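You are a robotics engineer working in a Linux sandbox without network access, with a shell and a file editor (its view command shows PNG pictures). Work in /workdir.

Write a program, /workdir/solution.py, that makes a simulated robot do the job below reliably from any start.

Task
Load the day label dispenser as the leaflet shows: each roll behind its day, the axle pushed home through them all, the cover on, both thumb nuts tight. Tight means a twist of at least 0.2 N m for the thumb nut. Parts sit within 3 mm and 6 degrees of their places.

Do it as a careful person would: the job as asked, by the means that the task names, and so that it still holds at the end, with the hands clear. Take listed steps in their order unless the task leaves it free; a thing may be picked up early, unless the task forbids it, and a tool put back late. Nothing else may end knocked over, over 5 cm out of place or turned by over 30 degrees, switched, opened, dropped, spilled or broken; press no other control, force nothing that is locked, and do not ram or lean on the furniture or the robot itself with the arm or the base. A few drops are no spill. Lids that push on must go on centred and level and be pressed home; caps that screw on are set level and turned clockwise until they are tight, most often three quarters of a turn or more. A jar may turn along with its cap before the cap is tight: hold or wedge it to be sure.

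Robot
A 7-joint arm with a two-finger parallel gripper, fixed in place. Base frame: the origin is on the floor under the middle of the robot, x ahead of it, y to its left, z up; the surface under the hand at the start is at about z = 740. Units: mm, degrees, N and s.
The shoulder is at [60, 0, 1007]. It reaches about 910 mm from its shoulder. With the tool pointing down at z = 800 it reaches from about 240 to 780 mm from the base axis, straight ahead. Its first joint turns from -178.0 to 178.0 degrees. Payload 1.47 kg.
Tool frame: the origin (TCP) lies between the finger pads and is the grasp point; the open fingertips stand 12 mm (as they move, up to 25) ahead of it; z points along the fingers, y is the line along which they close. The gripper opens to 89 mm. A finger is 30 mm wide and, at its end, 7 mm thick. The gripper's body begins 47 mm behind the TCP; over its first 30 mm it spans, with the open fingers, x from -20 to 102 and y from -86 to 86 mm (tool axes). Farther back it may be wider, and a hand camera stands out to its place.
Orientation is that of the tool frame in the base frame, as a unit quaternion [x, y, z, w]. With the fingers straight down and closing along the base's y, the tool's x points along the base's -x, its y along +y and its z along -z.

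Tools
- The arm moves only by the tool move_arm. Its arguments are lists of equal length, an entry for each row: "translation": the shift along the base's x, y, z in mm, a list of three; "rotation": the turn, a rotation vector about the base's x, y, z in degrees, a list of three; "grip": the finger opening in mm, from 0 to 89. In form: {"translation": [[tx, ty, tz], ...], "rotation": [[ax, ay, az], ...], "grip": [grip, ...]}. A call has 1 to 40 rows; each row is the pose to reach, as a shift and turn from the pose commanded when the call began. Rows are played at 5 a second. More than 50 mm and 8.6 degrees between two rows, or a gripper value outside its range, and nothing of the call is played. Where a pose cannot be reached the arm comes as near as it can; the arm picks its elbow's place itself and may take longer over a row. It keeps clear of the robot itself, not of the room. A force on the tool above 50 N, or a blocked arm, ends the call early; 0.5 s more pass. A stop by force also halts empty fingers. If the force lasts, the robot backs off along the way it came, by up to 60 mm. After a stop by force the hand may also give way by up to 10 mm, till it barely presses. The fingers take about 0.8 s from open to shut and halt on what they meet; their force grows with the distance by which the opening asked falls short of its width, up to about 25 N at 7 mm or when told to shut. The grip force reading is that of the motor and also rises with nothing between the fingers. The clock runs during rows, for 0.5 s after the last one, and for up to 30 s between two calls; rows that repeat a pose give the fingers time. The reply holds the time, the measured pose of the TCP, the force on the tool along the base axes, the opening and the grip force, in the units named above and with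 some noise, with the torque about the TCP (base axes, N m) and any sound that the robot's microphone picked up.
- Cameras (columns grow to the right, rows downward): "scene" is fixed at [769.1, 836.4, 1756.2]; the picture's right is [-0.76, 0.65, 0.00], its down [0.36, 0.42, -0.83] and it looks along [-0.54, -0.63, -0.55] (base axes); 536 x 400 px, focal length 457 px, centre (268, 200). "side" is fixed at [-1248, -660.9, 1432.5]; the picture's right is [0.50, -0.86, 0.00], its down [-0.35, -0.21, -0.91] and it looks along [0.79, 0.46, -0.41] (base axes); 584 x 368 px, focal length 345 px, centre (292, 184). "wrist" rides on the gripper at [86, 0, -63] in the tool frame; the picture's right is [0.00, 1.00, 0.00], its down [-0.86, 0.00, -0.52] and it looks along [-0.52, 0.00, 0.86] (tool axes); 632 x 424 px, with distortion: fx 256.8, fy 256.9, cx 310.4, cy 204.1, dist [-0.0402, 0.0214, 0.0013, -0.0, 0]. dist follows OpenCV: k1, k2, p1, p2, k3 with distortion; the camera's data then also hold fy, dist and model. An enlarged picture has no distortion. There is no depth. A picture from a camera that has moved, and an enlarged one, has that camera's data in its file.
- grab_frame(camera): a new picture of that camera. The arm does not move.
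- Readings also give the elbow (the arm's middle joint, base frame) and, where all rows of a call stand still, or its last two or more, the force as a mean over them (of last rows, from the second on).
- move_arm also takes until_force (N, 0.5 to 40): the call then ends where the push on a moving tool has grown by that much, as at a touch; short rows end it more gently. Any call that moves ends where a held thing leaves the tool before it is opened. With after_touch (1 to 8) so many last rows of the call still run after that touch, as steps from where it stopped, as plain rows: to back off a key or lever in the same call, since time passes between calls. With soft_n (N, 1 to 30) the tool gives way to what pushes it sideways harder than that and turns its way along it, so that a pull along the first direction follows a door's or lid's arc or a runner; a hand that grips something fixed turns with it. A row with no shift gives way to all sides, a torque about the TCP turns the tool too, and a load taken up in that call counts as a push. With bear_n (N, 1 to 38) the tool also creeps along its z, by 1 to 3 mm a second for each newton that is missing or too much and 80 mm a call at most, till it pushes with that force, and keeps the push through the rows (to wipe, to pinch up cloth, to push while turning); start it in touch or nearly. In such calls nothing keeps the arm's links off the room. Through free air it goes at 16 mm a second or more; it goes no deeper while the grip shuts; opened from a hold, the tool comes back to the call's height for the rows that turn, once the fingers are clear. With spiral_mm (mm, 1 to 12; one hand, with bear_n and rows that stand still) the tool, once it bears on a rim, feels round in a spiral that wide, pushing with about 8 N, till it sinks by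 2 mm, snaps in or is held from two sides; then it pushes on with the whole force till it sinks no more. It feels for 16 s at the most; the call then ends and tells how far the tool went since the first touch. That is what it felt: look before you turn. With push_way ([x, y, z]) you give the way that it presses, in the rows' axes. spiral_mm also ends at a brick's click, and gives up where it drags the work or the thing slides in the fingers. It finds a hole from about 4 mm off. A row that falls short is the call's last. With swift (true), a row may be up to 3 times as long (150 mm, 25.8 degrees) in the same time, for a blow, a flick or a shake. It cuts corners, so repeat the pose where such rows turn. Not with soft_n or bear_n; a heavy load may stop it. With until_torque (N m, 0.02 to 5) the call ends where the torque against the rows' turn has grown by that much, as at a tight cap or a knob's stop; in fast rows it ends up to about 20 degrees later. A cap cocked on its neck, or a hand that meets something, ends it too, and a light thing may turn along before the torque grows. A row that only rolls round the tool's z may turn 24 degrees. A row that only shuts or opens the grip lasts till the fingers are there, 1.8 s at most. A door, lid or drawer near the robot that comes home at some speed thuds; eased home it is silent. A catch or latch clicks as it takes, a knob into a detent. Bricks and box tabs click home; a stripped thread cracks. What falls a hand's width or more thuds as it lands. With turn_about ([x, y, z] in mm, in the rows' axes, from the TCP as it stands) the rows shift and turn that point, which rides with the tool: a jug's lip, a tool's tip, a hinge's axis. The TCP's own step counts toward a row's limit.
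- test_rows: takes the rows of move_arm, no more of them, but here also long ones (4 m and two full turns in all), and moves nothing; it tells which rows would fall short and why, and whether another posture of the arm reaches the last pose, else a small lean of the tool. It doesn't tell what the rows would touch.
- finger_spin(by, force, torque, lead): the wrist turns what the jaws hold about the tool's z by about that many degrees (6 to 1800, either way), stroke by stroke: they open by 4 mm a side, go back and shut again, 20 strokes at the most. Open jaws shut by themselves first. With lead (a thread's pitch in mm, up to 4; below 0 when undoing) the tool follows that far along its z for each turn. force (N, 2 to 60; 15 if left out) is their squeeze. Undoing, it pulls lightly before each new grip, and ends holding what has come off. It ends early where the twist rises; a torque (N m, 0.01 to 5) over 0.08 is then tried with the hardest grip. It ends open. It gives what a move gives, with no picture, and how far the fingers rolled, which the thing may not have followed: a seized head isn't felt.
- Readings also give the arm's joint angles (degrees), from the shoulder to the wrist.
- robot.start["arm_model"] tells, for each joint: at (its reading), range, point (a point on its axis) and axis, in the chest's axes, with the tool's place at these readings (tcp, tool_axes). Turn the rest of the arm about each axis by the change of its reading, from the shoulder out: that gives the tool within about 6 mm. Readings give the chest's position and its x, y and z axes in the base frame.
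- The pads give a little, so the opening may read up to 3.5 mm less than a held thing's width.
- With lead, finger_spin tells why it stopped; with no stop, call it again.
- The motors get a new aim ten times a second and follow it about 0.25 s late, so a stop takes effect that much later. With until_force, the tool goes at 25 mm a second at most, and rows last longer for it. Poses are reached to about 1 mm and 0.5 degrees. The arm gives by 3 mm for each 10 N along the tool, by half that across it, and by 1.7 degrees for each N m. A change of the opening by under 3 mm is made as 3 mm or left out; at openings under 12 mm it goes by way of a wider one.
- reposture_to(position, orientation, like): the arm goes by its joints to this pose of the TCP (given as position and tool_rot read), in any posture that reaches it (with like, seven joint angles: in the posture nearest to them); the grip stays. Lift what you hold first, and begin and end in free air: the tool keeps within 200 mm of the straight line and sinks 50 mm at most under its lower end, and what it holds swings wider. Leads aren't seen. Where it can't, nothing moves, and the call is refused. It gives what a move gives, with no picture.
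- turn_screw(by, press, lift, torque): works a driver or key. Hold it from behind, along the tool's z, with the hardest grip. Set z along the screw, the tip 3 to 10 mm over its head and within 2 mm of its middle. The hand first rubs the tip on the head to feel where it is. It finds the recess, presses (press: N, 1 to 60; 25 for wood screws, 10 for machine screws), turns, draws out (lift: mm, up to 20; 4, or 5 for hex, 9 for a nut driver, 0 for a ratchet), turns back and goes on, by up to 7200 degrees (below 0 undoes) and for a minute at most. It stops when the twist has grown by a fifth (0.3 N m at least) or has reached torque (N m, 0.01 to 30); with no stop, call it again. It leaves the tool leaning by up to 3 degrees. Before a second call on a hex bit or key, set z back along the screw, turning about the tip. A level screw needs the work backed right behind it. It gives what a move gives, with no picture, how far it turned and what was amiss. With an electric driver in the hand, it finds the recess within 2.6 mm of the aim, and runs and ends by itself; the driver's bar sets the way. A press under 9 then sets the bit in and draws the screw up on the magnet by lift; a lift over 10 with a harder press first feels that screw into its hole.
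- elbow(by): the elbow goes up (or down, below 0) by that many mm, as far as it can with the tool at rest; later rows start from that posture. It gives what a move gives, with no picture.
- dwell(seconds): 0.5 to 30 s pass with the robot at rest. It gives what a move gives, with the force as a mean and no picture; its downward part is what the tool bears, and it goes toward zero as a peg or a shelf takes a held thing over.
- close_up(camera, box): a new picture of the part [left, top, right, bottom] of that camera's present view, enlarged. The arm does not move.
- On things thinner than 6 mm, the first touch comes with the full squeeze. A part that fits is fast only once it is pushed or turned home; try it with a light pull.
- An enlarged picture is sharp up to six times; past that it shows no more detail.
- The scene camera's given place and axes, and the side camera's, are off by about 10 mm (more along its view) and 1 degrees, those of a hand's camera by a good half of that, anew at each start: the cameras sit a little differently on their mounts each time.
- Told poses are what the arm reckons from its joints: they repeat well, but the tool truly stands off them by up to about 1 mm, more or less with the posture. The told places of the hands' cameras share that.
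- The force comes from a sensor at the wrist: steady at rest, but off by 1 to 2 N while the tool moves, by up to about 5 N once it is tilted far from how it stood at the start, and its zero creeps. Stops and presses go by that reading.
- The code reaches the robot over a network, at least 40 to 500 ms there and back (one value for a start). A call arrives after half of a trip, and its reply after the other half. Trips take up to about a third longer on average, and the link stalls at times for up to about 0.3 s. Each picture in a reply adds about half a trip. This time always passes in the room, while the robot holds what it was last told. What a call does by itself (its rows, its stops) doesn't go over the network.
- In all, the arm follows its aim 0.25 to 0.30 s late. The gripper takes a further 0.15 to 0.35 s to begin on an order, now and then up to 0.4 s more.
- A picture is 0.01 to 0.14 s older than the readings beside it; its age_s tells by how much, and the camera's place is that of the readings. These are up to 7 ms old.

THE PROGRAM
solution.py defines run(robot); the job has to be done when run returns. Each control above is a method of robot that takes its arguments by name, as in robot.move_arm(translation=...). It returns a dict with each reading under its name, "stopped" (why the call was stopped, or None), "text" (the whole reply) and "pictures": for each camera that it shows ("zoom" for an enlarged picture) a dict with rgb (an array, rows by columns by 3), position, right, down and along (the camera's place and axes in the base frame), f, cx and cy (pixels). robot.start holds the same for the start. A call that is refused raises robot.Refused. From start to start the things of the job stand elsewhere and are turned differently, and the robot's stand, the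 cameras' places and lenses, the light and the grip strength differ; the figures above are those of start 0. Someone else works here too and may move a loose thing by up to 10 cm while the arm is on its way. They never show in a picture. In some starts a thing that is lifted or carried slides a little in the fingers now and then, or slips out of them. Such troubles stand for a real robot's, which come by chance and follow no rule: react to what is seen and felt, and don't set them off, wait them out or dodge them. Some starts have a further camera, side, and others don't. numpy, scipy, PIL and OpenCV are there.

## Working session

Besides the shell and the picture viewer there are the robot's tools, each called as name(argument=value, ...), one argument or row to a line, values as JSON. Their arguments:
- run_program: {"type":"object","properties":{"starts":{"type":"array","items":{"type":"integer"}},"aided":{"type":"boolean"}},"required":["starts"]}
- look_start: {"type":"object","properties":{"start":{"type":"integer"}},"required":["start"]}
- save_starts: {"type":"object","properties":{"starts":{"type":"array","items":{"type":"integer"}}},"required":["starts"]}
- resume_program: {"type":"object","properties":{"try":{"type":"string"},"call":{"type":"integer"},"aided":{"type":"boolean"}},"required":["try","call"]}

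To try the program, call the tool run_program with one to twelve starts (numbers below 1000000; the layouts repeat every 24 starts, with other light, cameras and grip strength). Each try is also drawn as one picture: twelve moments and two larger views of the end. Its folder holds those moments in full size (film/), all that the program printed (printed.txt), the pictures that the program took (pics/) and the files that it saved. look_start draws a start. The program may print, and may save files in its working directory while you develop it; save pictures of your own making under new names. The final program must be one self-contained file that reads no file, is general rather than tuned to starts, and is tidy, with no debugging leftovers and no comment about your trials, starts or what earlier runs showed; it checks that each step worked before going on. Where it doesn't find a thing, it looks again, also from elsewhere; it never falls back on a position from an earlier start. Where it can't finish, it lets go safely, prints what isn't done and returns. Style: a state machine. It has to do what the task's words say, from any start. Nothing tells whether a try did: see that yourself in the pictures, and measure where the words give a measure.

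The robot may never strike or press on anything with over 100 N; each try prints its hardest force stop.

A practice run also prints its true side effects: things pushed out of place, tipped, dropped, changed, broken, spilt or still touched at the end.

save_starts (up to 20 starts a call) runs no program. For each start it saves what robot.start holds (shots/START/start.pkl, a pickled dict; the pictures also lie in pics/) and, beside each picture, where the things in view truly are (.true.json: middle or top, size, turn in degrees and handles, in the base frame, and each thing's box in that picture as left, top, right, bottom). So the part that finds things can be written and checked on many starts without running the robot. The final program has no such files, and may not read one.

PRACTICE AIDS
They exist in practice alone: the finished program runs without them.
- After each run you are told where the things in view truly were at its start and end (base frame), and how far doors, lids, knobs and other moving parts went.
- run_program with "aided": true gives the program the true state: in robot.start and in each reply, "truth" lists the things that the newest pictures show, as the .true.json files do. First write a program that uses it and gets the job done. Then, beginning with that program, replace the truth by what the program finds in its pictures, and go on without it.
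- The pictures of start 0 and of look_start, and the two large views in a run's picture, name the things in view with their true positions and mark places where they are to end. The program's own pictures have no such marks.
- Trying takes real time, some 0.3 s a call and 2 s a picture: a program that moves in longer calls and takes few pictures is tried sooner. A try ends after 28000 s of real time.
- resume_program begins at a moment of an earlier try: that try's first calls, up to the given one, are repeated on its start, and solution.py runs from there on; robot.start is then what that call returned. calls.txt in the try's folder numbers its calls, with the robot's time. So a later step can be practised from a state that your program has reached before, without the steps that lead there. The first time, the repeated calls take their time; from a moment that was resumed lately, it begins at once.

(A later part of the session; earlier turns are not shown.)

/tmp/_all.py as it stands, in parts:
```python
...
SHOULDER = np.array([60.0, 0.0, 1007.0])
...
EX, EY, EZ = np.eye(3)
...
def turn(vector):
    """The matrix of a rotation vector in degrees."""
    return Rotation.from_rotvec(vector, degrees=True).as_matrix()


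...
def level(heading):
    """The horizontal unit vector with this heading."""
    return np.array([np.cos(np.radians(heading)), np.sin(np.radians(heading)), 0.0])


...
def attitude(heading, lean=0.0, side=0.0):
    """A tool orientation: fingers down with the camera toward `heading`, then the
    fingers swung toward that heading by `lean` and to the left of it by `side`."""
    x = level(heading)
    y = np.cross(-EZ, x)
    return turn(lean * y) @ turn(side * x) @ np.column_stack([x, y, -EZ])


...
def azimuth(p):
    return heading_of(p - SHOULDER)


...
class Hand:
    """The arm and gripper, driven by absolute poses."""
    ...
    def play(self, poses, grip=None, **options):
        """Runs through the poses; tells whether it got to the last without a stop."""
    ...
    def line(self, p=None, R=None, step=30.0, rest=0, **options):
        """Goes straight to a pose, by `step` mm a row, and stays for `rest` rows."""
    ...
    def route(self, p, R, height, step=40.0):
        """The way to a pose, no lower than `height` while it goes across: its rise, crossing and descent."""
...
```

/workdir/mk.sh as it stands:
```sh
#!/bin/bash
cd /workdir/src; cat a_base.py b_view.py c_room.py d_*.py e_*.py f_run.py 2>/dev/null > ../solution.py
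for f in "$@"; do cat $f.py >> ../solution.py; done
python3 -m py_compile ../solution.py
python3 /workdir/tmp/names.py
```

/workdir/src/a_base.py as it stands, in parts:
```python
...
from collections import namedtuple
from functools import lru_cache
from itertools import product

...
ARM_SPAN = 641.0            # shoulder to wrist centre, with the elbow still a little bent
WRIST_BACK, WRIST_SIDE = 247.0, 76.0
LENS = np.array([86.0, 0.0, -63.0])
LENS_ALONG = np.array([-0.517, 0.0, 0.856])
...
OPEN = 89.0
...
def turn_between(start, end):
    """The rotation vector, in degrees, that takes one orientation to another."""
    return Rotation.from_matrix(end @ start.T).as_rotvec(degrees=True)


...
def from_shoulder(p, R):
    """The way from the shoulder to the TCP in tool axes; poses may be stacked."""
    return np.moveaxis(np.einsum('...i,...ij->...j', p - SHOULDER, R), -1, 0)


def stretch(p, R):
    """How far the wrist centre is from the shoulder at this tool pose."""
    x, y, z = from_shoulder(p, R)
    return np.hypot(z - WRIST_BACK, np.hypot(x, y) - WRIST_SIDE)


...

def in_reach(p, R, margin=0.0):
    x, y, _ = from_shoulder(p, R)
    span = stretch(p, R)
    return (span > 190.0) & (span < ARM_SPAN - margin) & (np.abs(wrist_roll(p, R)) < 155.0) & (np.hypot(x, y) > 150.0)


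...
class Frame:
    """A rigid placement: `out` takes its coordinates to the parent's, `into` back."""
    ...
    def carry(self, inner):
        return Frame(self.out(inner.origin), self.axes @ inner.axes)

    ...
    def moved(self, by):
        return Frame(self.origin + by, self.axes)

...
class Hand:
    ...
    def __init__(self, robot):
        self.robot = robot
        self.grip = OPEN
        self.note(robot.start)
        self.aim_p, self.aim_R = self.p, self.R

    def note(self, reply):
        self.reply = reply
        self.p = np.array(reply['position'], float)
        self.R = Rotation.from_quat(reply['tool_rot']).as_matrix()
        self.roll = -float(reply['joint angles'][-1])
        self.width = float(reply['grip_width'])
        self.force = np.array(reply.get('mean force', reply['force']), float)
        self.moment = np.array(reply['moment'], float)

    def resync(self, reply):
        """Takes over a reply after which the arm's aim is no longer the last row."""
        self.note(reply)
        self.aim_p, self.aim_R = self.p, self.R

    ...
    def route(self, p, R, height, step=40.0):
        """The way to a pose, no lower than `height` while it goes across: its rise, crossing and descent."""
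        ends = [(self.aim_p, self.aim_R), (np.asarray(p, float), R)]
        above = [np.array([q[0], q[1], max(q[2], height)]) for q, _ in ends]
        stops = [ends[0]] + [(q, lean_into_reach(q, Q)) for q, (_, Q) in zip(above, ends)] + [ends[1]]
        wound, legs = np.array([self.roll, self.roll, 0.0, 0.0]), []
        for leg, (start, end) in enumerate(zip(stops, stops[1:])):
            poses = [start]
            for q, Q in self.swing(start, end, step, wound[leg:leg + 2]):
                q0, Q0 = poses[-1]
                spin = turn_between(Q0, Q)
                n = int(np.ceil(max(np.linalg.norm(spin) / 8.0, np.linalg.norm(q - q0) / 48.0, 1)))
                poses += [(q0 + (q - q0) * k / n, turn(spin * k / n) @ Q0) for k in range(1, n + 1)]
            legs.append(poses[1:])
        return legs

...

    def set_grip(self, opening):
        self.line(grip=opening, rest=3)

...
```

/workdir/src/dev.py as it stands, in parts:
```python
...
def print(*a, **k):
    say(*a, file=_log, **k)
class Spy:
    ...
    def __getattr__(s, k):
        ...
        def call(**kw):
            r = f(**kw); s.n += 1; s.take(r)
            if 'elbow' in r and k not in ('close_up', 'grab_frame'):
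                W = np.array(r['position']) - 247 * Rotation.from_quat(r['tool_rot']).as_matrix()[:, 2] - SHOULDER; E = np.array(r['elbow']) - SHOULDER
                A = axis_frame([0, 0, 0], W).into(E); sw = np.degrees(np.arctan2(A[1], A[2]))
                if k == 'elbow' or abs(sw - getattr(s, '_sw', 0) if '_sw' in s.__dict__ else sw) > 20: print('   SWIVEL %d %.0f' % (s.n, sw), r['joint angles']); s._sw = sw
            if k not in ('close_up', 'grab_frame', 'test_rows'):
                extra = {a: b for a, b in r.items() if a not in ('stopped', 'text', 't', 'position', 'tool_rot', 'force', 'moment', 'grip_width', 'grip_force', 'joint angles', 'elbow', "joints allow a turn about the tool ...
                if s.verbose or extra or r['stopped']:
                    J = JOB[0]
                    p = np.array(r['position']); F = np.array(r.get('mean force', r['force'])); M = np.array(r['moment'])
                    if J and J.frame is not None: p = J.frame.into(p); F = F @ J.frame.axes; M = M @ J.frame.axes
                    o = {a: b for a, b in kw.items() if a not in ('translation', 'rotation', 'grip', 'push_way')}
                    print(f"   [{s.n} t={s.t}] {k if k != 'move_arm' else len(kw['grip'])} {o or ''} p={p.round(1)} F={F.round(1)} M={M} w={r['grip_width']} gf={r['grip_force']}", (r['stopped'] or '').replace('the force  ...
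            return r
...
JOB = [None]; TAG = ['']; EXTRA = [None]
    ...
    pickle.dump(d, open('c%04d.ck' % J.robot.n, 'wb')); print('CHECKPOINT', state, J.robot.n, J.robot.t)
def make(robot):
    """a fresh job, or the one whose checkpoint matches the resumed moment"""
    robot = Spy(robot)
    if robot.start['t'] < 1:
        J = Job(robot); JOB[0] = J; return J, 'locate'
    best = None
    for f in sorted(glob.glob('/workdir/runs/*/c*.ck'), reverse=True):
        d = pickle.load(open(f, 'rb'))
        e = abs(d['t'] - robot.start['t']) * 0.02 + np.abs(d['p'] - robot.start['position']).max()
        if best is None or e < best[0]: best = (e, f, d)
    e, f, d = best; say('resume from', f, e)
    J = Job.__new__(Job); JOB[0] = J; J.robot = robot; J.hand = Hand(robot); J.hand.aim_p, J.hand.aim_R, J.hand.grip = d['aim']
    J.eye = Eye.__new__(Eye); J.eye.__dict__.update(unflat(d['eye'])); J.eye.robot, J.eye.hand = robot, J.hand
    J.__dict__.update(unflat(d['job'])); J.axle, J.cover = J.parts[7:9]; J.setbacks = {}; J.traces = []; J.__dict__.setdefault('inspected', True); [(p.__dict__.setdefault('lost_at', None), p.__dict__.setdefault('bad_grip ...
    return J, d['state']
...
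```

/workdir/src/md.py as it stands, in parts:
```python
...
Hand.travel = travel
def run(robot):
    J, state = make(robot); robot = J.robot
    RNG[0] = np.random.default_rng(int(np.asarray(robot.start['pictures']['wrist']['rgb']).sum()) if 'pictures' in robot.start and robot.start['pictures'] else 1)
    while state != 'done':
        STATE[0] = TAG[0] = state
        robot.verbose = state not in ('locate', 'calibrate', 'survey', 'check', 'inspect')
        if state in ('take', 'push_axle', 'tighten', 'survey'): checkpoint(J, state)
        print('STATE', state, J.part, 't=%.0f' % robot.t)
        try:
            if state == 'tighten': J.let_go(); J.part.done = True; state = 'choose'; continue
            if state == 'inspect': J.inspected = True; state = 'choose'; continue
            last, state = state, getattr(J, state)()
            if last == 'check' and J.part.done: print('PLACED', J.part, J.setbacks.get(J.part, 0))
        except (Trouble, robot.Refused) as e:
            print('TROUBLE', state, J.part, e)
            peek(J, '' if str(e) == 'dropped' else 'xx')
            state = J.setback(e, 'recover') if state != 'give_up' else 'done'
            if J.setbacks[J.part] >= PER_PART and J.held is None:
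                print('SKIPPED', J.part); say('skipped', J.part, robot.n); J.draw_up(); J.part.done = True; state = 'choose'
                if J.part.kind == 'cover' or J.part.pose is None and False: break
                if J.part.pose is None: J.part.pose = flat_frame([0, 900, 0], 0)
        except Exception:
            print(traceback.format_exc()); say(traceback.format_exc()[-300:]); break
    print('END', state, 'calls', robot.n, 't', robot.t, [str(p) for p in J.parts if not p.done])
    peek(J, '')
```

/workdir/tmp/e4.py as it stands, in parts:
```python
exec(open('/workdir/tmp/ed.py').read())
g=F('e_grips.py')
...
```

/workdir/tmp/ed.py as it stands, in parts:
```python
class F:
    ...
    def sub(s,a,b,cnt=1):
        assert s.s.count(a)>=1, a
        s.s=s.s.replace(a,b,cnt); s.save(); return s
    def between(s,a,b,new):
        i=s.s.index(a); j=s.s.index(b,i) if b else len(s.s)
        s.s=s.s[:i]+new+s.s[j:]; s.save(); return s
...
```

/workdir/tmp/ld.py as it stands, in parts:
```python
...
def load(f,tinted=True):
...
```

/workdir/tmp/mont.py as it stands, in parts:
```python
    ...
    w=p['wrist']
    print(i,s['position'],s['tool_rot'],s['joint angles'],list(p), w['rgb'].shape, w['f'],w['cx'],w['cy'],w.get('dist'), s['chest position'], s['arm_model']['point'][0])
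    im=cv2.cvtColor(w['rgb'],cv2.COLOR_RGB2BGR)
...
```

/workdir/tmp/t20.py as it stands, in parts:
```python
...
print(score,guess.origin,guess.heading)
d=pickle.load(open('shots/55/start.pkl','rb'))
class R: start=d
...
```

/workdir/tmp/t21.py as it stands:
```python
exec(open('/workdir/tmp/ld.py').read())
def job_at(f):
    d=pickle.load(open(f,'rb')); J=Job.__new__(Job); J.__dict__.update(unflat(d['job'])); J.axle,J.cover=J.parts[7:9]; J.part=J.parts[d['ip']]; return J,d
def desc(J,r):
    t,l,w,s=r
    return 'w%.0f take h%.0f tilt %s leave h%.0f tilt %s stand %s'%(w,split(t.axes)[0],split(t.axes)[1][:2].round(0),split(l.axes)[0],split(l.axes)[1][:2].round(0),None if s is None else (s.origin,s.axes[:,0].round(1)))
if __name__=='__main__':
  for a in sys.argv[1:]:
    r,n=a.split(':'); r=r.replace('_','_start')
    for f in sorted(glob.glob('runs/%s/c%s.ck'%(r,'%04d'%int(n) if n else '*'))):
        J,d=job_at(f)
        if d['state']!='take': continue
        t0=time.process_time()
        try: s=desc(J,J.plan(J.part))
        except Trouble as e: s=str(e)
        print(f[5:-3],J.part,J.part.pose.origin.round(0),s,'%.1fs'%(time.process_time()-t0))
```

```bash
cd /workdir && cat tmp/ld.py; cat tmp/t25.py; cat tmp/ed.py; cat tmp/rep.py
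```

```text
import sys,pickle,json,glob,time,os
os.chdir('/workdir')
_src=''.join(open(f).read() for f in ['src/a_base.py','src/b_view.py','src/c_room.py']+sorted(glob.glob('src/d_*.py'))+sorted(glob.glob('src/e_*.py')))
open('/tmp/_all.py','w').write(_src)
exec(compile(_src,'/tmp/_all.py','exec'))
np.set_printoptions(precision=2,suppress=True,linewidth=170)
_tints={}
def tint_of(run):
    if run not in _tints:
        _tints[run]=None
        fs=[f for f in sorted(glob.glob(run+'/w*.pk')) if pickle.load(open(f,'rb'))['tag'] in ('survey',)]
        if not fs: fs=[f for f in sorted(glob.glob(run+'/w*.pk')) if pickle.load(open(f,'rb'))['tag'] in ('locate',)][-1:]
        if not fs: fs=[f for f in sorted(glob.glob('runs/009_start1/w*.pk')) if pickle.load(open(f,'rb'))['tag'] in ('locate',)][-1:]
        _tints[run]=load(fs[0],False).white
    return _tints[run]
def unflat(o):
    if isinstance(o, tuple) and len(o) == 3 and isinstance(o[0], str) and o[0] == 'F': return Frame(o[1], o[2])
    if isinstance(o, tuple) and len(o) == 2 and isinstance(o[0], str) and o[0] == 'P':
        p = Part.__new__(Part); p.__dict__.update(unflat(o[1])); return p
    if isinstance(o, dict): return {k: unflat(v) for k, v in o.items()}
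    if isinstance(o, list): return [unflat(v) for v in o]
    return o
def load(f,tinted=True):
    d=pickle.load(open(f,'rb'))
    rgb=cv2.imdecode(d['png'],1)[...,::-1].copy()
    o,A=d['told']
    D=Frame(*d['frame']) if d['frame'] else None
    within=WORLD if (D is None or d.get('inD') or d['tag'] in ('locate','calib')) else D
    tint=d['tint'] if 'tint' in d else tint_of(os.path.dirname(f)) if tinted else None
    v=View(dict(rgb=rgb,f=d['f'],cx=d['centre'][0]+.5,cy=d['centre'][1]+.5,position=o,right=A[:,0],down=A[:,1],along=A[:,2]),Frame(*d['tool']),d['opening'],Frame(*d['mount']),within,tint)
    v.tag=d['tag']; v.truth=d['truth']; v.D=D; v.file=f; v.mount=Frame(*d['mount']); v.extra=unflat(d.get('extra')); v.parts=unflat(d.get('parts'))
    return v
def true_of(v,name):
    return [(v.D.into(t['centre']),wrap(t['yaw']-v.D.heading),t['tilt']) for t in v.truth or [] if name in t['name']]
def views(run,tag=None):
    out=[]
    for f in sorted(glob.glob(run+'/w*.pk')):
        if tag is None or pickle.load(open(f,'rb'))['tag'].startswith(tag): out.append(load(f))
    return out
def mont(ims,cols=3,out='tmp/a.png',w=632,h=424,names=None):
    L=[]
    for i,im in enumerate(ims):
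        if hasattr(im,'rgb'): nm=im.file[5:].replace('.pk','')+' '+im.tag; im=im.rgb
        else: nm=names[i] if names else ''
        if im.dtype!=np.uint8: im=(np.clip(np.nan_to_num(im.astype(float)),0,1)*255).astype(np.uint8)
        if im.ndim==2: im=np.dstack([im]*3)
        im=np.ascontiguousarray(im[...,::-1]); c=np.zeros((h,w,3),np.uint8); s=min(w/im.shape[1],h/im.shape[0])
        if abs(s-1)>0.01: im=cv2.resize(im,None,fx=s,fy=s,interpolation=cv2.INTER_AREA if s<1 else cv2.INTER_CUBIC)
        im=im[:h,:w]; c[:im.shape[0],:im.shape[1]]=im
        cv2.putText(c,nm,(3,12),0,0.42,(255,0,255),1); L.append(c)
    while len(L)%cols: L.append(np.zeros((h,w,3),np.uint8))
    cv2.imwrite(out,np.vstack([np.hstack(L[i:i+cols]) for i in range(0,len(L),cols)]))
def draw(v,part,pose,reach=1.0,obst=(),like=False):
    L=part.likeness(v)
    im=v.rgb.copy() if not like else np.dstack([(np.clip(L/max(1,np.percentile(L,99)),0,1)*255).astype(np.uint8)]*3).copy()
    try: o=Outline([v],[L],part,pose,max(reach,2/v.scale_at(pose.origin)),obst)
    except Trouble: return im
    for p,f in zip(o.pixels,o.fall):
        cv2.circle(im,tuple(np.round(p*8).astype(int)),9,(0,255,0) if f>0.08 else (255,0,0),-1,shift=3)
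    return im
class FakeEye:
    def look(s,points=None): return s.v
def job_for(v):
    J=Job.__new__(Job); J.eye=FakeEye(); J.eye.v=v; J.parts=v.parts; J.axle,J.cover=J.parts[7:9]; J.frame=v.D
    J.part=[p for p in J.parts if p.name==v.extra['name'] and p.kind==v.extra['kind']][0] if v.extra else None
    return J
def refit(v):
    J=job_for(v); e=v.extra
    pose,q=J.measure(J.part,e['guess'],v,*e['a'],**e['k'])
    return J,pose,q
def show(files,cols=3,like=False):
    ims=[];names=[]
    for f in files:
        v=load(f); names.append(f[5:-3]+' '+v.tag)
        if v.extra:
            J,pose,q=refit(v); ims.append(draw(v,J.part,pose,1.0,FIXTURES+J.others(J.part),like)); names[-1]+=' q%.2f'%q
        else: ims.append(v.rgb)
    mont(ims,cols=min(cols,len(ims)),names=names)

def part_in(v,kind,name=None):
    return [p for p in v.parts if p.kind==kind and (name is None or p.name==name)][0]
def job0(v):
    J=Job.__new__(Job); J.parts=v.parts; J.axle,J.cover=J.parts[7:9]; J.frame=v.D; return J
exec(open('tmp/t21.py').read().split("def desc")[0])
for a in sys.argv[1:]:
    r=a.replace('_','_start'); seen=[]
    for f in sorted(glob.glob('runs/%s/c*.ck'%r)):
        J,d=job_at(f)
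        if d['state']!='take' or J.part.kind not in ('cover',): continue
        if any(np.linalg.norm(J.part.pose.origin-s)<3 for s in seen): continue
        seen.append(J.part.pose.origin)
        for p in J.parts: p.bad_grips=[]
        t0=time.process_time()
        try:
            g,t,l,s=J.plan(J.part); s='cost %.0f grip %s z %s take %s stand %s'%(g.cost,g.tool.origin.round(0),g.tool.axes[:,2].round(2),t.axes[:,2].round(2),None if s is None else s.origin)
        except Trouble as e: s=str(e)
        print(f[5:-3],J.part,J.part.pose.origin.round(0),J.part.pose.axes[:,2],s,'%.1fs'%(time.process_time()-t0))
class F:
    def __init__(s,p): s.p='/workdir/src/'+p; s.s=open(s.p).read()
    def sub(s,a,b,cnt=1):
        assert s.s.count(a)>=1, a
        s.s=s.s.replace(a,b,cnt); s.save(); return s
    def between(s,a,b,new):
        i=s.s.index(a); j=s.s.index(b,i) if b else len(s.s)
        s.s=s.s[:i]+new+s.s[j:]; s.save(); return s
    def save(s): open(s.p,'w').write(s.s)
import sys,re,glob
for pat in sys.argv[1:]:
  for d in sorted(glob.glob('/workdir/runs/%s_*'%pat), key=lambda s:int(s.split('start')[1])):
    L=open(d+'/log.txt').read().split('\n'); st=''; setyaw={}; endyaw={}; low=[]; tries={}
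    for l in L:
        if l.startswith('STATE'): st=l.split()[1]
        m=re.match(r'  MEASURE (w\d+) (.*?) q ([\d.]+) .*?(?:true yaw (\S+))?(?: tilt \d+)?$',l)
        if m and st.startswith('fit'): tries.setdefault(m.group(2),set()).add(m.group(1))
        if m:
            n,part,q,y=m.groups()
            if 'nut' in part and y:
                if st=='fit_nut': setyaw[part]=float(y)
                if st in('check','inspect'): endyaw[part]=float(y)
            if st in('take','check','inspect','push_axle') and float(q)<0.8: low.append('%s:%s:%s:%s'%(n,st,part.split()[0],q))
    dl={p:round((setyaw[p]-endyaw[p]+90)%360-90) for p in endyaw if p in setyaw}
    end=[l for l in L if l.startswith('END')]
    print(d.split('/')[-1], end[0][4:40] if end else 'NO END', 'nuts', list(dl.values()), 'low', low[:6], 'tries', {k.split()[0]:len(v) for k,v in tries.items() if len(v)>1}, *[l[6:] for l in L if l.startswith('FINAL')])
```

```bash
cd /workdir && sed -n 262,299p runs/042_start5/log.txt | grep -v TRUE | cut -c1-330
```

```text
STATE recover axle t=438
   [193 t=439.2] 3  p=[-338.1   -0.   140.7] F=[ 0.5 -0.3  1.1] M=[ 0.04  0.04 -0.01] w=0.0 gf=20.2   
   [194 t=442.3] 8 {'until_force': 10.0} p=[-338.1   -0.2  200.4] F=[ 0.3 -0.3  0.8] M=[0.04 0.04 0.  ] w=0.0 gf=20.2   
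   SWIVEL 195 11 [-76.2, 55.9, -12.7, 37.8, 10.5, 87.0, 50.8]
   [195 t=443.6] elbow {'by': 300.0} p=[-337.9   -0.2  200.7] F=[ 0.5 -0.4  0.9] M=[ 0.04  0.06 -0.01] w=0.0 gf=20.8  {'out of reach, approached as far as the arm can': 'row 1'} SHORT
STATE choose axle t=444
STATE inspect axle t=444
STATE choose axle t=444
CHECKPOINT survey 196 444.6
STATE survey axle t=445
  MEASURE w0199 axle q 1.18 [-172.4  109.9    8.2] moved [-1.9 -0.8  0. ] [0.  0.  0.5] h 35.0 z -1.3 err [ 0.9 -0.1 -3.9] true yaw -145.0 tilt 76
  MEASURE w0200 cover q 0.31 [ 18.7 -92.2  14.8] moved [ 0.4  1.6 -0.2] [ 0.1  0.6 -2.1] h 7.9 z -0.6 err [-102.   -15.3    2.7] true yaw -173.0 tilt 4
  MEASURE w0201 MON nut q 0.99 [-231.7  237.5    8. ] moved [0.8 0.6 0. ] [ 0.  0. -0.] h -64.2 z 90.0 err [ 1.  -1.2 -0.1] true yaw 159.0 tilt 0
  MEASURE w0202 SUN nut q 1.00 [-222.3  146.2    8. ] moved [0.6 0.2 0. ] [-0. -0.  0.] h 102.3 z 90.0 err [ 1.1 -1.3 -0.1] true yaw 156.0 tilt 0
  MEASURE w0205 cover q 0.27 [ 25.2 -92.1  14.8] moved [-0.4  3.5 -0.2] [ 0.1 -3.4 -3.2] h 10.8 z 3.3 err [-95.5 -15.2   2.7] true yaw -173.0 tilt 4
  MEASURE w0208 cover q 1.00 [121.8 -76.6  14.8] moved [-0.4  1.6 -0.2] [ 0.1  2.7 -0.2] h 7.8 z -2.6 err [1.1 0.2 2.7] true yaw -173.0 tilt 4
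STATE search axle t=457
   [209 t=462.7] 14  p=[-280.    51.8  175.1] F=[ 0.1 -0.4  1.1] M=[0.01 0.05 0.01] w=88.9 gf=0.1   
   [210 t=463.8] 2  p=[-279.3   51.4  176. ] F=[ 0.2 -0.4  1.2] M=[0.04 0.06 0.01] w=88.9 gf=0.1   
   [212 t=468.0] 15  p=[-153.4  -10.3  127. ] F=[ 0.2 -0.3  1.2] M=[-0.01 -0.11  0.01] w=88.9 gf=0.0   
   [214 t=474.9] 27  p=[-186.7  162.5  113. ] F=[ 0.2 -0.7  1.3] M=[ 0.21 -0.08  0.  ] w=88.9 gf=0.0   
  EXAMINE [211, 213, 215] axle q 1.40 [-173.   109.2   11.8] h 35 tilt 93 err [ 0.3 -0.7 -0.3] true yaw -145.0 tilt 76 0.7s
STATE choose axle t=475
   [216 t=476.9] 1  p=[-186.6  162.4  113.1] F=[ 0.1 -0.5  1.4] M=[ 0.19 -0.08  0.  ] w=88.9 gf=0.1   
CHECKPOINT take 216 476.9
STATE take axle t=477
   [217 t=481.2] 14  p=[-228.7  109.9  104.2] F=[ 0.1 -0.7  0.7] M=[0.11 0.01 0.02] w=39.5 gf=0.1   
  MEASURE w0218 axle q 1.32 [-172.9  109.    11.1] moved [ 0.1 -0.2 -0.7] [0. 0. 0.] h 35.1 z -3.2 err [ 0.4 -0.9 -1. ] true yaw -145.0 tilt 76
   [219 t=483.8] 4  p=[-212.5  105.6   86.6] F=[-0.  -0.3  1. ] M=[ 0.06 -0.02  0.02] w=23.4 gf=0.1   
   [220 t=487.4] 14 {'until_force': 5.0} p=[-213.6   87.7   33.8] F=[ 0.1 -0.3  1.4] M=[ 0.1  -0.    0.02] w=23.4 gf=0.1   
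   [221 t=489.3] 4  p=[-213.4   87.6   34.1] F=[ 0.3 -0.3  1.5] M=[ 0.09  0.04 -0.01] w=10.1 gf=25.8   
   [222 t=492.4] 6 {'until_force': 15.0} p=[-213.6   87.    94.9] F=[ 0.1 -0.1 -0.4] M=[0.05 0.04 0.02] w=10.1 gf=25.9   
STATE fit_axle axle t=492
   SWIVEL 223 80 [-49.1, 74.9, -88.2, 64.6, -93.1, -87.3, 175.8]
   [223 t=494.3] 13  p=[-238.3   62.5  140.3] F=[-0.1  0.1 -0.3] M=[0.03 0.03 0.  ] w=10.1 gf=26.0  {'out of reach, approached as far as the arm can': 'row 5 (row 5: joint 7 at its end (1 is at the shoulder); short by 4.0 mm and 1.0 degrees)'} SHORT
   [224 t=498.0] dwell {'seconds': 3} p=[-238.3   62.2  140.5] F=[ 0.1 -0.2 -0.3] M=[0.05 0.02 0.01] w=10.1 gf=25.7   
   [225 t=499.9] 6  p=[-238.3   62.3  140.5] F=[ 0.1 -0.2 -0.2] M=[0.06 0.02 0.01] w=10.1 gf=26.2   
DROP axle row 10 of 13 [-302.    8.  140.] w 10.1
```

```bash
cd /workdir && cp -r src src_bak4 && python3 - <<'E'
exec(open('/workdir/tmp/ed.py').read())
F('dev.py').sub("gf={r['grip_force']}\",", "gf={r['grip_force']} j={[int(a) for a in r['joint angles']]}\",")
open('/workdir/src/x11.py','w').write('''
def run(robot):
    R = Spy(robot); JOB[0] = None
    hand = Hand(R)
    print('start', hand.p, hand.reply['joint angles']); hand.grip = 0.0 if hand.width < 50 else 89.0
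    a = azimuth(hand.p)
    p = SHOULDER + 450 * level(a); p[2] = 740 + 420
    Q = attitude(a)
    for k in range(3):
        ok = hand.play(sum(hand.route(p, Q, p[2]), []))
        print('rise', ok, hand.p, hand.reply['joint angles'])
        if ok: break
        hand.line(R=hand.aim_R @ turn(-0.5 * hand.reply['joint angles'][-1] * EZ))
        print('unrolled', hand.p, hand.reply['joint angles'])
    try:
        r = R.reposture_to(position=p.tolist(), orientation=Rotation.from_matrix(Q).as_quat().tolist(), like=[a, 0, 0, 90, 0, 80, 0])
        print(r['text'])
    except R.Refused as e:
        print('refused', e)
''')
E
./mk.sh dev x11
```

```text
(no output)
```

resume_program(
  try="042_start5",
  call=225,
  aided=true,
)

```text
start 5: the program ran to its end; ended at 511 s after 7 calls; force stops 0; side effects: dl axle is still touched; picture: runs/043_start5/film.png
truly, at the start (base frame, mm): blue label roll middle [161.0, -646.0, 770.0], turned -45.0 degrees; yellow label roll middle [281.0, -647.0, 770.0], turned -45.0 degrees; red label roll middle [121.0, -685.0, 770.0], turned -45.0 degrees; brown label roll middle [240.0, -567.0, 770.0], turned -45.0 degrees; green label roll middle [202.0, -726.0, 770.0], turned -45.0 degrees; orange label roll middle [200.0, -606.0, 770.0], turned -45.0 degrees; black label roll middle [242.0, -687.0, 770.0], turned -45.0 degrees; axle rod middle [300.0, -226.0, 748.0], turned -71.0 degrees; clear cover middle [551.0, -414.0, 752.0], turned -128.0 degrees; thumb nut middle [149.0, -499.0, 748.0], turned -159.0 degrees; thumb nut middle [78.0, -441.0, 748.0], turned -156.0 degrees; day label leaflet middle [583.0, -687.0, 873.0], turned -134.0 degrees; bearing ring middle [629.0, -148.0, 745.0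], turned -135.0 degrees; spacer sleeve middle [700.0, -219.0, 752.0], turned -135.0 degrees
truly, at the end (base frame, mm): blue label roll middle [475.0, -379.0, 786.0], turned -45.0 degrees; yellow label roll middle [452.0, -401.0, 786.0], turned -45.0 degrees; red label roll middle [431.0, -423.0, 786.0], turned -45.0 degrees; brown label roll middle [409.0, -445.0, 786.0], turned -45.0 degrees; green label roll middle [387.0, -467.0, 786.0], turned -45.0 degrees; orange label roll middle [365.0, -488.0, 786.0], turned -45.0 degrees; black label roll middle [343.0, -510.0, 786.0], turned -45.0 degrees; axle rod middle [175.0, -612.0, 991.0], turned 57.0 degrees; clear cover middle [551.0, -414.0, 752.0], turned -128.0 degrees; thumb nut middle [149.0, -499.0, 748.0], turned -159.0 degrees; thumb nut middle [78.0, -441.0, 748.0], turned -156.0 degrees; day label leaflet middle [583.0, -687.0, 873.0], turned -134.0 degrees
```

```bash
cd /workdir && cut -c1-900 runs/043_start5/log.txt
```

```text
start [ 198.6 -570.   880.4] [-49.2, 74.8, -88.0, 64.4, -93.1, -87.4, 175.8]
   SWIVEL 1 79 [-48.5, 74.1, -88.3, 65.5, -93.2, -87.3, 174.9]
   [1 t=500.8] 16  p=[ 200.  -568.4  886.3] F=[ 0.3 -0.2 -0.4] M=[0.05 0.07 0.01] w=10.1 gf=25.8 j=[-48, 74, -88, 65, -93, -87, 174]  {'out of reach, approached as far as the arm can': 'row 1 (row 1: joint 7 at its end (1 is at the shoulder); short by 34.0 mm and 0.0 degrees)'} SHORT
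rise False [ 200.  -568.4  886.3] [-48.5, 74.1, -88.3, 65.5, -93.2, -87.3, 174.9]
   [2 t=504.1] 13  p=[ 199.9 -568.6  886.3] F=[ 0.  -0.1 -0.4] M=[ 0.05 -0.02  0.02] w=10.1 gf=26.2 j=[-49, 66, -75, 64, -106, -79, 89]   
unrolled [ 199.9 -568.6  886.3] [-49.9, 66.4, -75.7, 64.6, -106.0, -79.8, 89.7]
   SWIVEL 3 123 [-66.5, 64.4, -77.3, 28.1, -104.8, -95.4, 108.3]
   [3 t=505.6] 20  p=[ 199.4 -568.3  997.3] F=[ 0.   0.  -0.1] M=[0.03 0.   0.01] w=10.1 gf=25.8 j=[-66, 64, -77, 28, -104, -95, 108]  {'out of reach, approached as far as the arm can': 'row 3 (row 3: joint 6 at its end (1 is at the shoulder); short by 7.0 mm and 0.0 degrees)'} SHORT
rise False [ 199.4 -568.3  997.3] [-66.5, 64.4, -77.3, 28.1, -104.8, -95.4, 108.3]
   SWIVEL 4 88 [-66.9, 62.5, -69.2, 28.5, -112.5, -93.3, 54.8]
   [4 t=507.9] 8  p=[ 199.1 -568.2  997.4] F=[-0.2  0.2 -0.1] M=[ 0.04 -0.02  0.01] w=10.1 gf=26.1 j=[-66, 62, -69, 28, -112, -93, 54]   
unrolled [ 199.1 -568.2  997.4] [-66.9, 62.5, -69.2, 28.5, -112.5, -93.3, 54.8]
   [5 t=508.8] 27  p=[ 199.7 -567.3  998.6] F=[ 0.4 -0.3 -0.5] M=[0.11 0.04 0.01] w=10.1 gf=25.8 j=[-66, 62, -69, 29, -112, -93, 54]  {'out of reach, approached as far as the arm can': 'row 1 (row 1: joint 6 at its end (1 is at the shoulder); short by 31.0 mm and 0.0 degrees)'} SHORT
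rise False [ 199.7 -567.3  998.6] [-66.4, 62.1, -69.1, 29.5, -112.9, -93.2, 54.3]
   [6 t=510.4] 4  p=[ 198.8 -568.   998.4] F=[ 0.1  0.1 -0.2] M=[0.06 0.04 0.01] w=10.1 gf=26.3 j=[-66, 62, -69, 30, -112, -93, 26]   
unrolled [ 198.8 -568.   998.4] [-66.0, 62.0, -69.5, 30.3, -112.8, -93.0, 26.5]
refused it found no way there; nothing moved
```

```bash
cd /workdir && python3 - <<'E'
exec(open('/workdir/tmp/ed.py').read())
A=F('a_base.py')
A.sub("WRIST_BACK, WRIST_SIDE = 247.0, 76.0\n","UPPER_ARM, FOREARM, WRIST_BACK, WRIST_SIDE = 298.0, 351.0, 247.0, 76.0\n")
A.sub('''def in_reach(''','''def wrist_bend(p, R):
    """Roughly the last joint but one's angle; near zero the wrist may flip over."""
    x, y, z = from_shoulder(p, R)
    span = stretch(p, R)
    rise = np.arccos(np.clip((FOREARM ** 2 + span ** 2 - UPPER_ARM ** 2) / (2.0 * FOREARM * span), -1.0, 1.0))
    return np.degrees(np.arctan2(np.hypot(x, y) - WRIST_SIDE, z - WRIST_BACK) - rise) - 12.7


def in_reach(''')
A.sub('''        self.grip = OPEN
        self.note(robot.start)
''','''        self.grip = OPEN
        self.model = robot.start['arm_model']
        self.chest = Frame(robot.start['chest position'], np.transpose(robot.start['chest axes']))
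        self.note(robot.start)
''')
A.sub("        self.roll = -float(reply['joint angles'][-1])\n","        self.joints = np.array(reply['joint angles'], float)\n")
A.sub("np.array([self.roll, self.roll, 0.0, 0.0])","-self.joints[-1] * np.array([1.0, 1.0, 0.0, 0.0])")
A.sub('''    def set_grip(''','''    def tool_at(self, joints):
        """The tool's pose for these joint angles."""
        tool = Frame(self.model['tcp'], np.transpose(self.model['tool_axes']))
        for k in reversed(range(len(joints))):
            point, axis = np.array(self.model['point'][k]), np.array(self.model['axis'][k])
            tool = Frame(point, turn((joints[k] - self.model['at'][k]) * axis)).carry(tool.moved(-point))
        return self.chest.carry(tool)

    @property
    def tangled(self):
        return abs(self.joints[2]) > 120.0 or abs(self.joints[4]) > 90.0 or self.joints[5] < -50.0

    def untangle(self):
        """Raises the arm joint by joint and, high above the table, gives it its plain posture again."""
        raised = self.joints.copy()
        raised[[1, 3]] = 0.0, 70.0
        for goal in (raised, np.array([azimuth(self.p), 0.0, 0.0, 80.0, 0.0, 85.0, 0.0])):
            hops = int(np.abs(goal - self.joints).max() / 35.0) + 1
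            for joints in np.linspace(self.joints, goal, hops + 1)[1:]:
                tool = self.tool_at(joints)
                self.resync(self.robot.reposture_to(position=tool.origin.tolist(), like=joints.tolist(),
                                                    orientation=Rotation.from_matrix(tool.axes).as_quat().tolist()))

    def set_grip(''')
open('/workdir/src/x11.py','w').write('''
def run(robot):
    robot.start['arm_model'] = pickle.load(open('/workdir/tmp/model%d.pk' % NUM, 'rb'))
    R = Spy(robot); JOB[0] = None
    hand = Hand(R)
    print('start', hand.p, hand.joints, hand.tool_at(hand.joints).origin, turn_between(hand.R, hand.tool_at(hand.joints).axes)); hand.grip = 0.0 if hand.width < 50 else 89.0
    try:
        hand.untangle()
    except R.Refused as e:
        print('refused', e)
NUM = 0
''')
import pickle,glob
print(glob.glob('shots/*'))
for s in glob.glob('shots/*'):
    d=pickle.load(open(s+'/start.pkl','rb')); print(s,d['chest position'],d['chest axes'],d['arm_model']['point'][0],d['joint angles'])
pickle.dump(pickle.load(open('shots/0/start.pkl','rb'))['arm_model'],open('tmp/model0.pk','wb'))
E
./mk.sh dev x11
```

```text
['shots/3', 'shots/23', 'shots/8', 'shots/5', 'shots/17', 'shots/21', 'shots/9', 'shots/2', 'shots/11', 'shots/13', 'shots/6', 'shots/14', 'shots/19', 'shots/55', 'shots/7', 'shots/0', 'shots/22', 'shots/20', 'shots/10', 'shots/18', 'shots/15', 'shots/12', 'shots/16', 'shots/4', 'shots/1']
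shots/3 [-0.1, -0.1, 1007.0] [[1.0, 0.0, 0.0], [0.0, 1.0, 0.0], [0.0, 0.0, 1.0]] [60.0, 0.0, 0.0] [-67.7, -8.8, -1.1, 103.9, -0.2, 84.9, 111.2]
shots/23 [0.0, -0.1, 1006.9] [[1.0, -0.0002, 0.0], [0.0002, 1.0, 0.0], [0.0, 0.0, 1.0]] [60.0, 0.0, 0.0] [-49.9, -11.2, 30.3, 101.8, 5.6, 88.0, 159.7]
shots/8 [0.0, -0.1, 1007.1] [[1.0, -0.0002, 0.0], [0.0002, 1.0, 0.0], [0.0, 0.0, 1.0]] [60.0, 0.0, 0.0] [-44.6, -15.7, 22.3, 117.5, 6.1, 77.1, 155.7]
shots/5 [-0.0, 0.1, 1007.1] [[1.0, 0.0002, 0.0], [-0.0002, 1.0, 0.0], [0.0, 0.0, 1.0]] [60.0, 0.0, 0.0] [-72.8, 2.7, 25.8, 101.4, -1.2, 76.2, 133.2]
shots/17 [0.2, -0.1, 1007.0] [[1.0, 0.0002, 0.0], [-0.0002, 1.0, 0.0], [0.0, 0.0, 1.0]] [60.0, 0.0, 0.0] [-19.8, -11.4, -22.6, 101.9, -4.3, 88.7, 138.0]
shots/21 [0.0, -0.1, 1007.1] [[1.0, 0.0002, 0.0], [-0.0002, 1.0, 0.0], [0.0, 0.0, 1.0]] [60.0, 0.0, 0.0] [-115.2, -10.7, 0.3, 108.5, 0.0, 82.1, 65.1]
shots/9 [-0.1, -0.1, 1007.0] [[1.0, -0.0002, 0.0], [0.0002, 1.0, 0.0], [0.0, 0.0, 1.0]] [60.0, 0.0, 0.0] [-63.2, -4.5, 0.0, 103.9, 0.0, 80.7, 116.8]
shots/2 [-0.1, -0.1, 1007.0] [[1.0, 0.0002, 0.0], [-0.0002, 1.0, 0.0], [0.0, 0.0, 1.0]] [60.0, 0.0, 0.0] [-69.7, 3.0, -0.8, 99.6, -0.3, 77.4, 109.3]
shots/11 [-0.1, 0.1, 1007.1] [[1.0, -0.0002, 0.0], [0.0002, 1.0, 0.0], [0.0, 0.0, 1.0]] [60.0, 0.0, 0.0] [-38.6, -11.1, 1.9, 116.8, 0.4, 74.3, 143.3]
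shots/13 [-0.1, 0.1, 1006.9] [[1.0, -0.0004, 0.0], [0.0004, 1.0, 0.0], [0.0, 0.0, 1.0]] [60.0, 0.0, 0.0] [-42.5, -13.9, 22.1, 116.0, 5.3, 77.0, 157.9]
shots/6 [-0.0, 0.0, 1007.0] [[1.0, -0.0004, 0.0], [0.0004, 1.0, 0.0], [0.0, 0.0, 1.0]] [60.0, 0.0, 0.0] [63.9, -33.8, -24.9, 119.4, -13.6, 91.9, -137.6]
shots/14 [0.1, -0.0, 1007.2] [[1.0, -0.0004, 0.0], [0.0004, 1.0, 0.0], [0.0, 0.0, 1.0]] [60.0, 0.0, 0.0] [-48.9, -11.8, 21.2, 107.3, 4.3, 83.8, 151.5]
shots/19 [0.1, -0.0, 1007.0] [[1.0, -0.0004, 0.0], [0.0004, 1.0, 0.0], [0.0, 0.0, 1.0]] [60.0, 0.0, 0.0] [55.4, -18.1, 0.7, 116.1, 0.2, 82.0, -124.1]
shots/55 [0.1, 0.1, 1007.1] [[1.0, -0.0002, 0.0], [0.0002, 1.0, 0.0], [0.0, 0.0, 1.0]] [60.0, 0.0, 0.0] [66.8, -47.8, -43.4, 115.3, -31.3, 101.6, -152.5]
shots/7 [-0.0, -0.1, 1007.0] [[1.0, -0.0002, 0.0], [0.0002, 1.0, 0.0], [0.0, 0.0, 1.0]] [60.0, 0.0, 0.0] [-35.7, 1.4, -3.3, 105.5, 0.0, 73.0, 140.9]
shots/0 [0.1, 0.2, 1007.2] [[1.0, 0.0, 0.0], [0.0, 1.0, 0.0], [0.0, 0.0, 1.0]] [60.0, 0.0, 0.0] [-90.0, -20.7, -0.5, 111.9, -0.2, 88.8, 89.5]
shots/22 [-0.0, -0.1, 1006.9] [[1.0, 0.0002, 0.0], [-0.0002, 1.0, 0.0], [0.0, 0.0, 1.0]] [60.0, 0.0, 0.0] [-56.3, -22.2, 0.5, 129.9, 0.2, 72.3, 124.1]
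shots/20 [0.1, 0.0, 1007.1] [[1.0, -0.0004, 0.0], [0.0004, 1.0, 0.0], [0.0, 0.0, 1.0]] [60.0, 0.0, 0.0] [-36.4, -12.4, -2.3, 111.4, -0.5, 81.0, 141.2]
shots/10 [0.1, -0.1, 1006.9] [[1.0, -0.0002, 0.0], [0.0002, 1.0, 0.0], [0.0, 0.0, 1.0]] [60.0, 0.0, 0.0] [-26.1, -4.0, 1.8, 109.3, 0.1, 74.7, 155.7]
shots/18 [0.0, 0.1, 1007.0] [[1.0, -0.0002, 0.0], [0.0002, 1.0, 0.0], [0.0, 0.0, 1.0]] [60.0, 0.0, 0.0] [-69.2, -10.2, -0.5, 109.4, -0.1, 80.8, 110.3]
shots/15 [0.1, 0.2, 1007.1] [[1.0, -0.0004, 0.0], [0.0004, 1.0, 0.0], [0.0, 0.0, 1.0]] [60.0, 0.0, 0.0] [-39.2, -8.4, 2.5, 107.9, 0.3, 80.5, 142.9]
shots/12 [-0.1, -0.1, 1006.9] [[1.0, -0.0002, 0.0], [0.0002, 1.0, 0.0], [0.0, 0.0, 1.0]] [60.0, 0.0, 0.0] [-60.7, 0.3, -1.1, 106.4, 0.0, 73.3, 118.2]
shots/16 [-0.3, 0.0, 1007.1] [[1.0, 0.0002, 0.0], [-0.0002, 1.0, 0.0], [0.0, 0.0, 1.0]] [60.0, 0.0, 0.0] [-105.1, -0.8, -1.1, 100.3, 0.1, 80.3, 73.9]
shots/4 [0.1, -0.1, 1007.0] [[1.0, -0.0002, 0.0], [0.0002, 1.0, 0.0], [0.0, 0.0, 1.0]] [60.0, 0.0, 0.0] [71.6, -33.2, -37.9, 123.1, -19.7, 84.5, -139.5]
shots/1 [0.0, -0.1, 1007.1] [[1.0, -0.0002, 0.0], [0.0002, 1.0, 0.0], [0.0, 0.0, 1.0]] [60.0, 0.0, 0.0] [-35.2, -11.6, -4.7, 105.5, -1.0, 86.0, 140.0]
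```

resume_program(
  try="042_start5",
  call=225,
  aided=true,
)

```text
start 5: the program ran to its end; ended at 500 s after 1 calls; force stops 0; side effects: dl axle is still touched; picture: runs/044_start5/film.png
truly, at the start (base frame, mm): blue label roll middle [161.0, -646.0, 770.0], turned -45.0 degrees; yellow label roll middle [281.0, -647.0, 770.0], turned -45.0 degrees; red label roll middle [121.0, -685.0, 770.0], turned -45.0 degrees; brown label roll middle [240.0, -567.0, 770.0], turned -45.0 degrees; green label roll middle [202.0, -726.0, 770.0], turned -45.0 degrees; orange label roll middle [200.0, -606.0, 770.0], turned -45.0 degrees; black label roll middle [242.0, -687.0, 770.0], turned -45.0 degrees; axle rod middle [300.0, -226.0, 748.0], turned -71.0 degrees; clear cover middle [551.0, -414.0, 752.0], turned -128.0 degrees; thumb nut middle [149.0, -499.0, 748.0], turned -159.0 degrees; thumb nut middle [78.0, -441.0, 748.0], turned -156.0 degrees; day label leaflet middle [583.0, -687.0, 873.0], turned -134.0 degrees; bearing ring middle [629.0, -148.0, 745.0], turned -135.0 degrees; spacer sleeve middle [700.0, -219.0, 752.0], turned -135.0 degrees
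truly, at the end (base frame, mm): blue label roll middle [475.0, -379.0, 786.0], turned -45.0 degrees; yellow label roll middle [452.0, -401.0, 786.0], turned -45.0 degrees; red label roll middle [431.0, -423.0, 786.0], turned -45.0 degrees; brown label roll middle [409.0, -445.0, 786.0], turned -45.0 degrees; green label roll middle [387.0, -467.0, 786.0], turned -45.0 degrees; orange label roll middle [365.0, -488.0, 786.0], turned -45.0 degrees; black label roll middle [343.0, -510.0, 786.0], turned -45.0 degrees; axle rod middle [218.0, -527.0, 860.0], turned -109.0 degrees; clear cover middle [551.0, -414.0, 752.0], turned -128.0 degrees; thumb nut middle [149.0, -499.0, 748.0], turned -159.0 degrees; thumb nut middle [78.0, -441.0, 748.0], turned -156.0 degrees; day label leaflet middle [583.0, -687.0, 873.0], turned -134.0 degrees
```

```bash
cd /workdir && cut -c1-300 runs/044_start5/log.txt; cat runs/044_start5/printed.txt
```

```text
start [ 198.6 -570.   880.4] [-49.2  74.8 -88.   64.4 -93.1 -87.4 175.8] [ 199.6  -569.37  880.57] [ 0.08 -0.03  0.1 ]
refused it found no way there; nothing moved
```

```bash
cd /workdir && cat > src/x11.py <<'E'

def run(robot):
    robot.start['arm_model'] = pickle.load(open('/workdir/tmp/model0.pk', 'rb'))
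    R = Spy(robot); JOB[0] = None
    hand = Hand(R); hand.grip = 0.0 if hand.width < 50 else 89.0
    def hop(joints, like=True):
        joints = np.array(joints, float); tool = hand.tool_at(joints)
        try:
            r = R.reposture_to(position=tool.origin.tolist(), orientation=Rotation.from_matrix(tool.axes).as_quat().tolist(), **(dict(like=joints.tolist()) if like else {}))
            hand.resync(r); print('ok', joints, r['text'][:60]); return True
        except R.Refused as e:
            print('refused', joints, tool.origin, e); return False
    hop([-49, 65, -88, 64, -93, -75, 150])
    hand.line(R=hand.aim_R @ turn(-60 * EZ))
    j = hand.joints.copy(); j[1] -= 10; j[5] += 10
    hop(j)
    j = hand.joints.copy(); j[1] -= 25; j[5] += 25
    hop(j)
    hop([-76, 0, 0, 80, 0, 85, 0])
    try: hand.untangle()
    except R.Refused as e: print('refused', e)
E
./mk.sh dev x11
```

```text
(no output)
```

resume_program(
  try="042_start5",
  call=225,
  aided=true,
)

```text
start 5: the program ran to its end; ended at 508 s after 7 calls; force stops 0; side effects: dl axle is still touched; picture: runs/045_start5/film.png
truly, at the start (base frame, mm): blue label roll middle [161.0, -646.0, 770.0], turned -45.0 degrees; yellow label roll middle [281.0, -647.0, 770.0], turned -45.0 degrees; red label roll middle [121.0, -685.0, 770.0], turned -45.0 degrees; brown label roll middle [240.0, -567.0, 770.0], turned -45.0 degrees; green label roll middle [202.0, -726.0, 770.0], turned -45.0 degrees; orange label roll middle [200.0, -606.0, 770.0], turned -45.0 degrees; black label roll middle [242.0, -687.0, 770.0], turned -45.0 degrees; axle rod middle [300.0, -226.0, 748.0], turned -71.0 degrees; clear cover middle [551.0, -414.0, 752.0], turned -128.0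 degrees; thumb nut middle [149.0, -499.0, 748.0], turned -159.0 degrees; thumb nut middle [78.0, -441.0, 748.0], turned -156.0 degrees; day label leaflet middle [583.0, -687.0, 873.0], turned -134.0 degrees; bearing ring middle [629.0, -148.0, 745.0], turned -135.0 degrees; spacer sleeve middle [700.0, -219.0, 752.0], turned -135.0 degrees
truly, at the end (base frame, mm): blue label roll middle [475.0, -379.0, 786.0], turned -45.0 degrees; yellow label roll middle [452.0, -401.0, 786.0], turned -45.0 degrees; red label roll middle [431.0, -423.0, 786.0], turned -45.0 degrees; brown label roll middle [409.0, -445.0, 786.0], turned -45.0 degrees; green label roll middle [387.0, -467.0, 786.0], turned -45.0 degrees; orange label roll middle [365.0, -488.0, 786.0], turned -45.0 degrees; black label roll middle [343.0, -510.0, 786.0], turned -45.0 degrees; axle rod middle [-137.0, -533.0, 1471.0], turned 2.0 degrees; clear cover middle [551.0, -414.0, 752.0], turned -128.0 degrees; thumb nut middle [149.0, -499.0, 748.0], turned -159.0 degrees; thumb nut middle [78.0, -441.0, 748.0], turned -156.0 degrees
```

```bash
cd /workdir && cut -c1-300 runs/045_start5/log.txt; cat runs/045_start5/printed.txt
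```

```text
   SWIVEL 1 68 [-49.0, 64.3, -86.9, 64.2, -94.0, -74.4, 150.1]
   [1 t=501.3] reposture_to {'position': [192.46370482683878, -631.6481049801494, 973.3531760607958], 'orientation': [0.7066241084343251, -0.6535848400384993, 0.23173851963083758, 0.14073551353710426], 'like': [-49.0, 65.0, -88.0, 64.0, -93.0, -75.0, 150.0]} p=[ 191.9 -631.4  973.2] F=[ 0.1  0.1 -0.
ok [-49.  65. -88.  64. -93. -75. 150.] t: 501.3
position: [191.9, -631.4, 973.2]
tool_rot: [0.706, 
   [2 t=503.9] 9  p=[ 192.9 -631.6  973.5] F=[ 0.4 -0.4 -0.1] M=[0.15 0.05 0.02] w=10.1 gf=25.7 j=[-48, 62, -84, 64, -97, -72, 90]   
   [3 t=505.0] reposture_to {'position': [171.1295065899198, -667.6349489841092, 1083.9386550985414], 'orientation': [0.8832908253312176, -0.23279145119896882, 0.17855149029217798, 0.3656840486660809], 'like': [-48.9, 52.4, -84.0, 64.4, -97.0, -62.400000000000006, 90.0]} p=[ 171.  -668.  1084.1] F=[
ok [-48.9  52.4 -84.   64.4 -97.  -62.4  90. ] t: 505.0
position: [171.0, -668.0, 1084.1]
tool_rot: [0.883,
   SWIVEL 4 30 [-48.8, 26.5, -82.5, 64.5, -98.5, -36.2, 90.1]
   [4 t=506.4] reposture_to {'position': [38.347774433101954, -659.1953542024977, 1380.0884272892226], 'orientation': [0.6568005801098614, -0.3173744687038075, 0.2767517651967199, 0.6255356944594168], 'like': [-49.1, 26.6, -82.6, 64.4, -98.2, -36.6, 90.1]} p=[  39.1 -659.8 1379.8] F=[ 0.7 -0.6  0.5]
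ok [-49.1  26.6 -82.6  64.4 -98.2 -36.6  90.1] t: 506.4
position: [39.1, -659.8, 1379.8]
tool_rot: [0.656, 
refused [-76.   0.   0.  80.   0.  85.   0.] [ 184.2  -498.26 1217.22] it found no way there; nothing moved
   SWIVEL 5 -4 [-53.3, 0.3, -78.3, 69.7, -98.5, -36.4, 90.5]
   [5 t=508.0] reposture_to {'position': [-118.34664318067064, -513.1492927774918, 1514.218517595279], 'like': [-48.8, 0.0, -82.5, 70.0, -98.5, -36.2, 90.1], 'orientation': [0.4996066480425935, -0.3916115976119169, 0.42462452051874355, 0.6455443984899204]} p=[-118.3 -513.4 1513.9] F=[ 0.2 -0.3  0.4]
refused it found no way there; nothing moved
```

```bash
cd /workdir && python3 - <<'E'
exec(open('/workdir/tmp/ed.py').read())
A=F('a_base.py')
A.between('    def untangle(self):','    def set_grip(','''    def untangle(self):
        """Raises the arm by its joints and, high above the table, gives it its plain posture again."""
        raised = np.clip(self.joints, *(np.array(self.model['range']) + [25.0, -25.0]).T)
        raised[[1, 3]] = 15.0, 70.0
        for goal in (raised, np.array([azimuth(self.p), 15.0, 0.0, 70.0, 0.0, 80.0, 0.0])):
            hops = int(np.abs(goal - self.joints).max() / 25.0) + 1
            for joints in np.linspace(self.joints, goal, hops + 1)[1:]:
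                tool = self.tool_at(joints)
                with suppress(self.robot.Refused):
                    self.resync(self.robot.reposture_to(position=tool.origin.tolist(), like=joints.tolist(),
                                                        orientation=Rotation.from_matrix(tool.axes).as_quat().tolist()))

''')
A.sub("from functools import lru_cache\n","from contextlib import suppress\nfrom functools import lru_cache\n")
F('dev.py').sub("if a not in ('translation', 'rotation', 'grip', 'push_way')}","if a not in ('translation', 'rotation', 'grip', 'push_way', 'position', 'orientation', 'like')}")
F('dev.py').sub("def make(robot):\n    \"\"\"a fresh job, or the one whose checkpoint matches the resumed moment\"\"\"\n","def make(robot):\n    robot.start.setdefault('arm_model', pickle.load(open('/workdir/tmp/model0.pk', 'rb')))\n")
open('/workdir/src/x11.py','w').write('''
def run(robot):
    robot.start['arm_model'] = pickle.load(open('/workdir/tmp/model0.pk', 'rb'))
    R = Spy(robot); JOB[0] = None
    hand = Hand(R); hand.grip = 0.0 if hand.width < 50 else 89.0
    print(hand.joints); hand.untangle(); print(hand.joints)
''')
E
./mk.sh dev x11
```

```text
(no output)
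```

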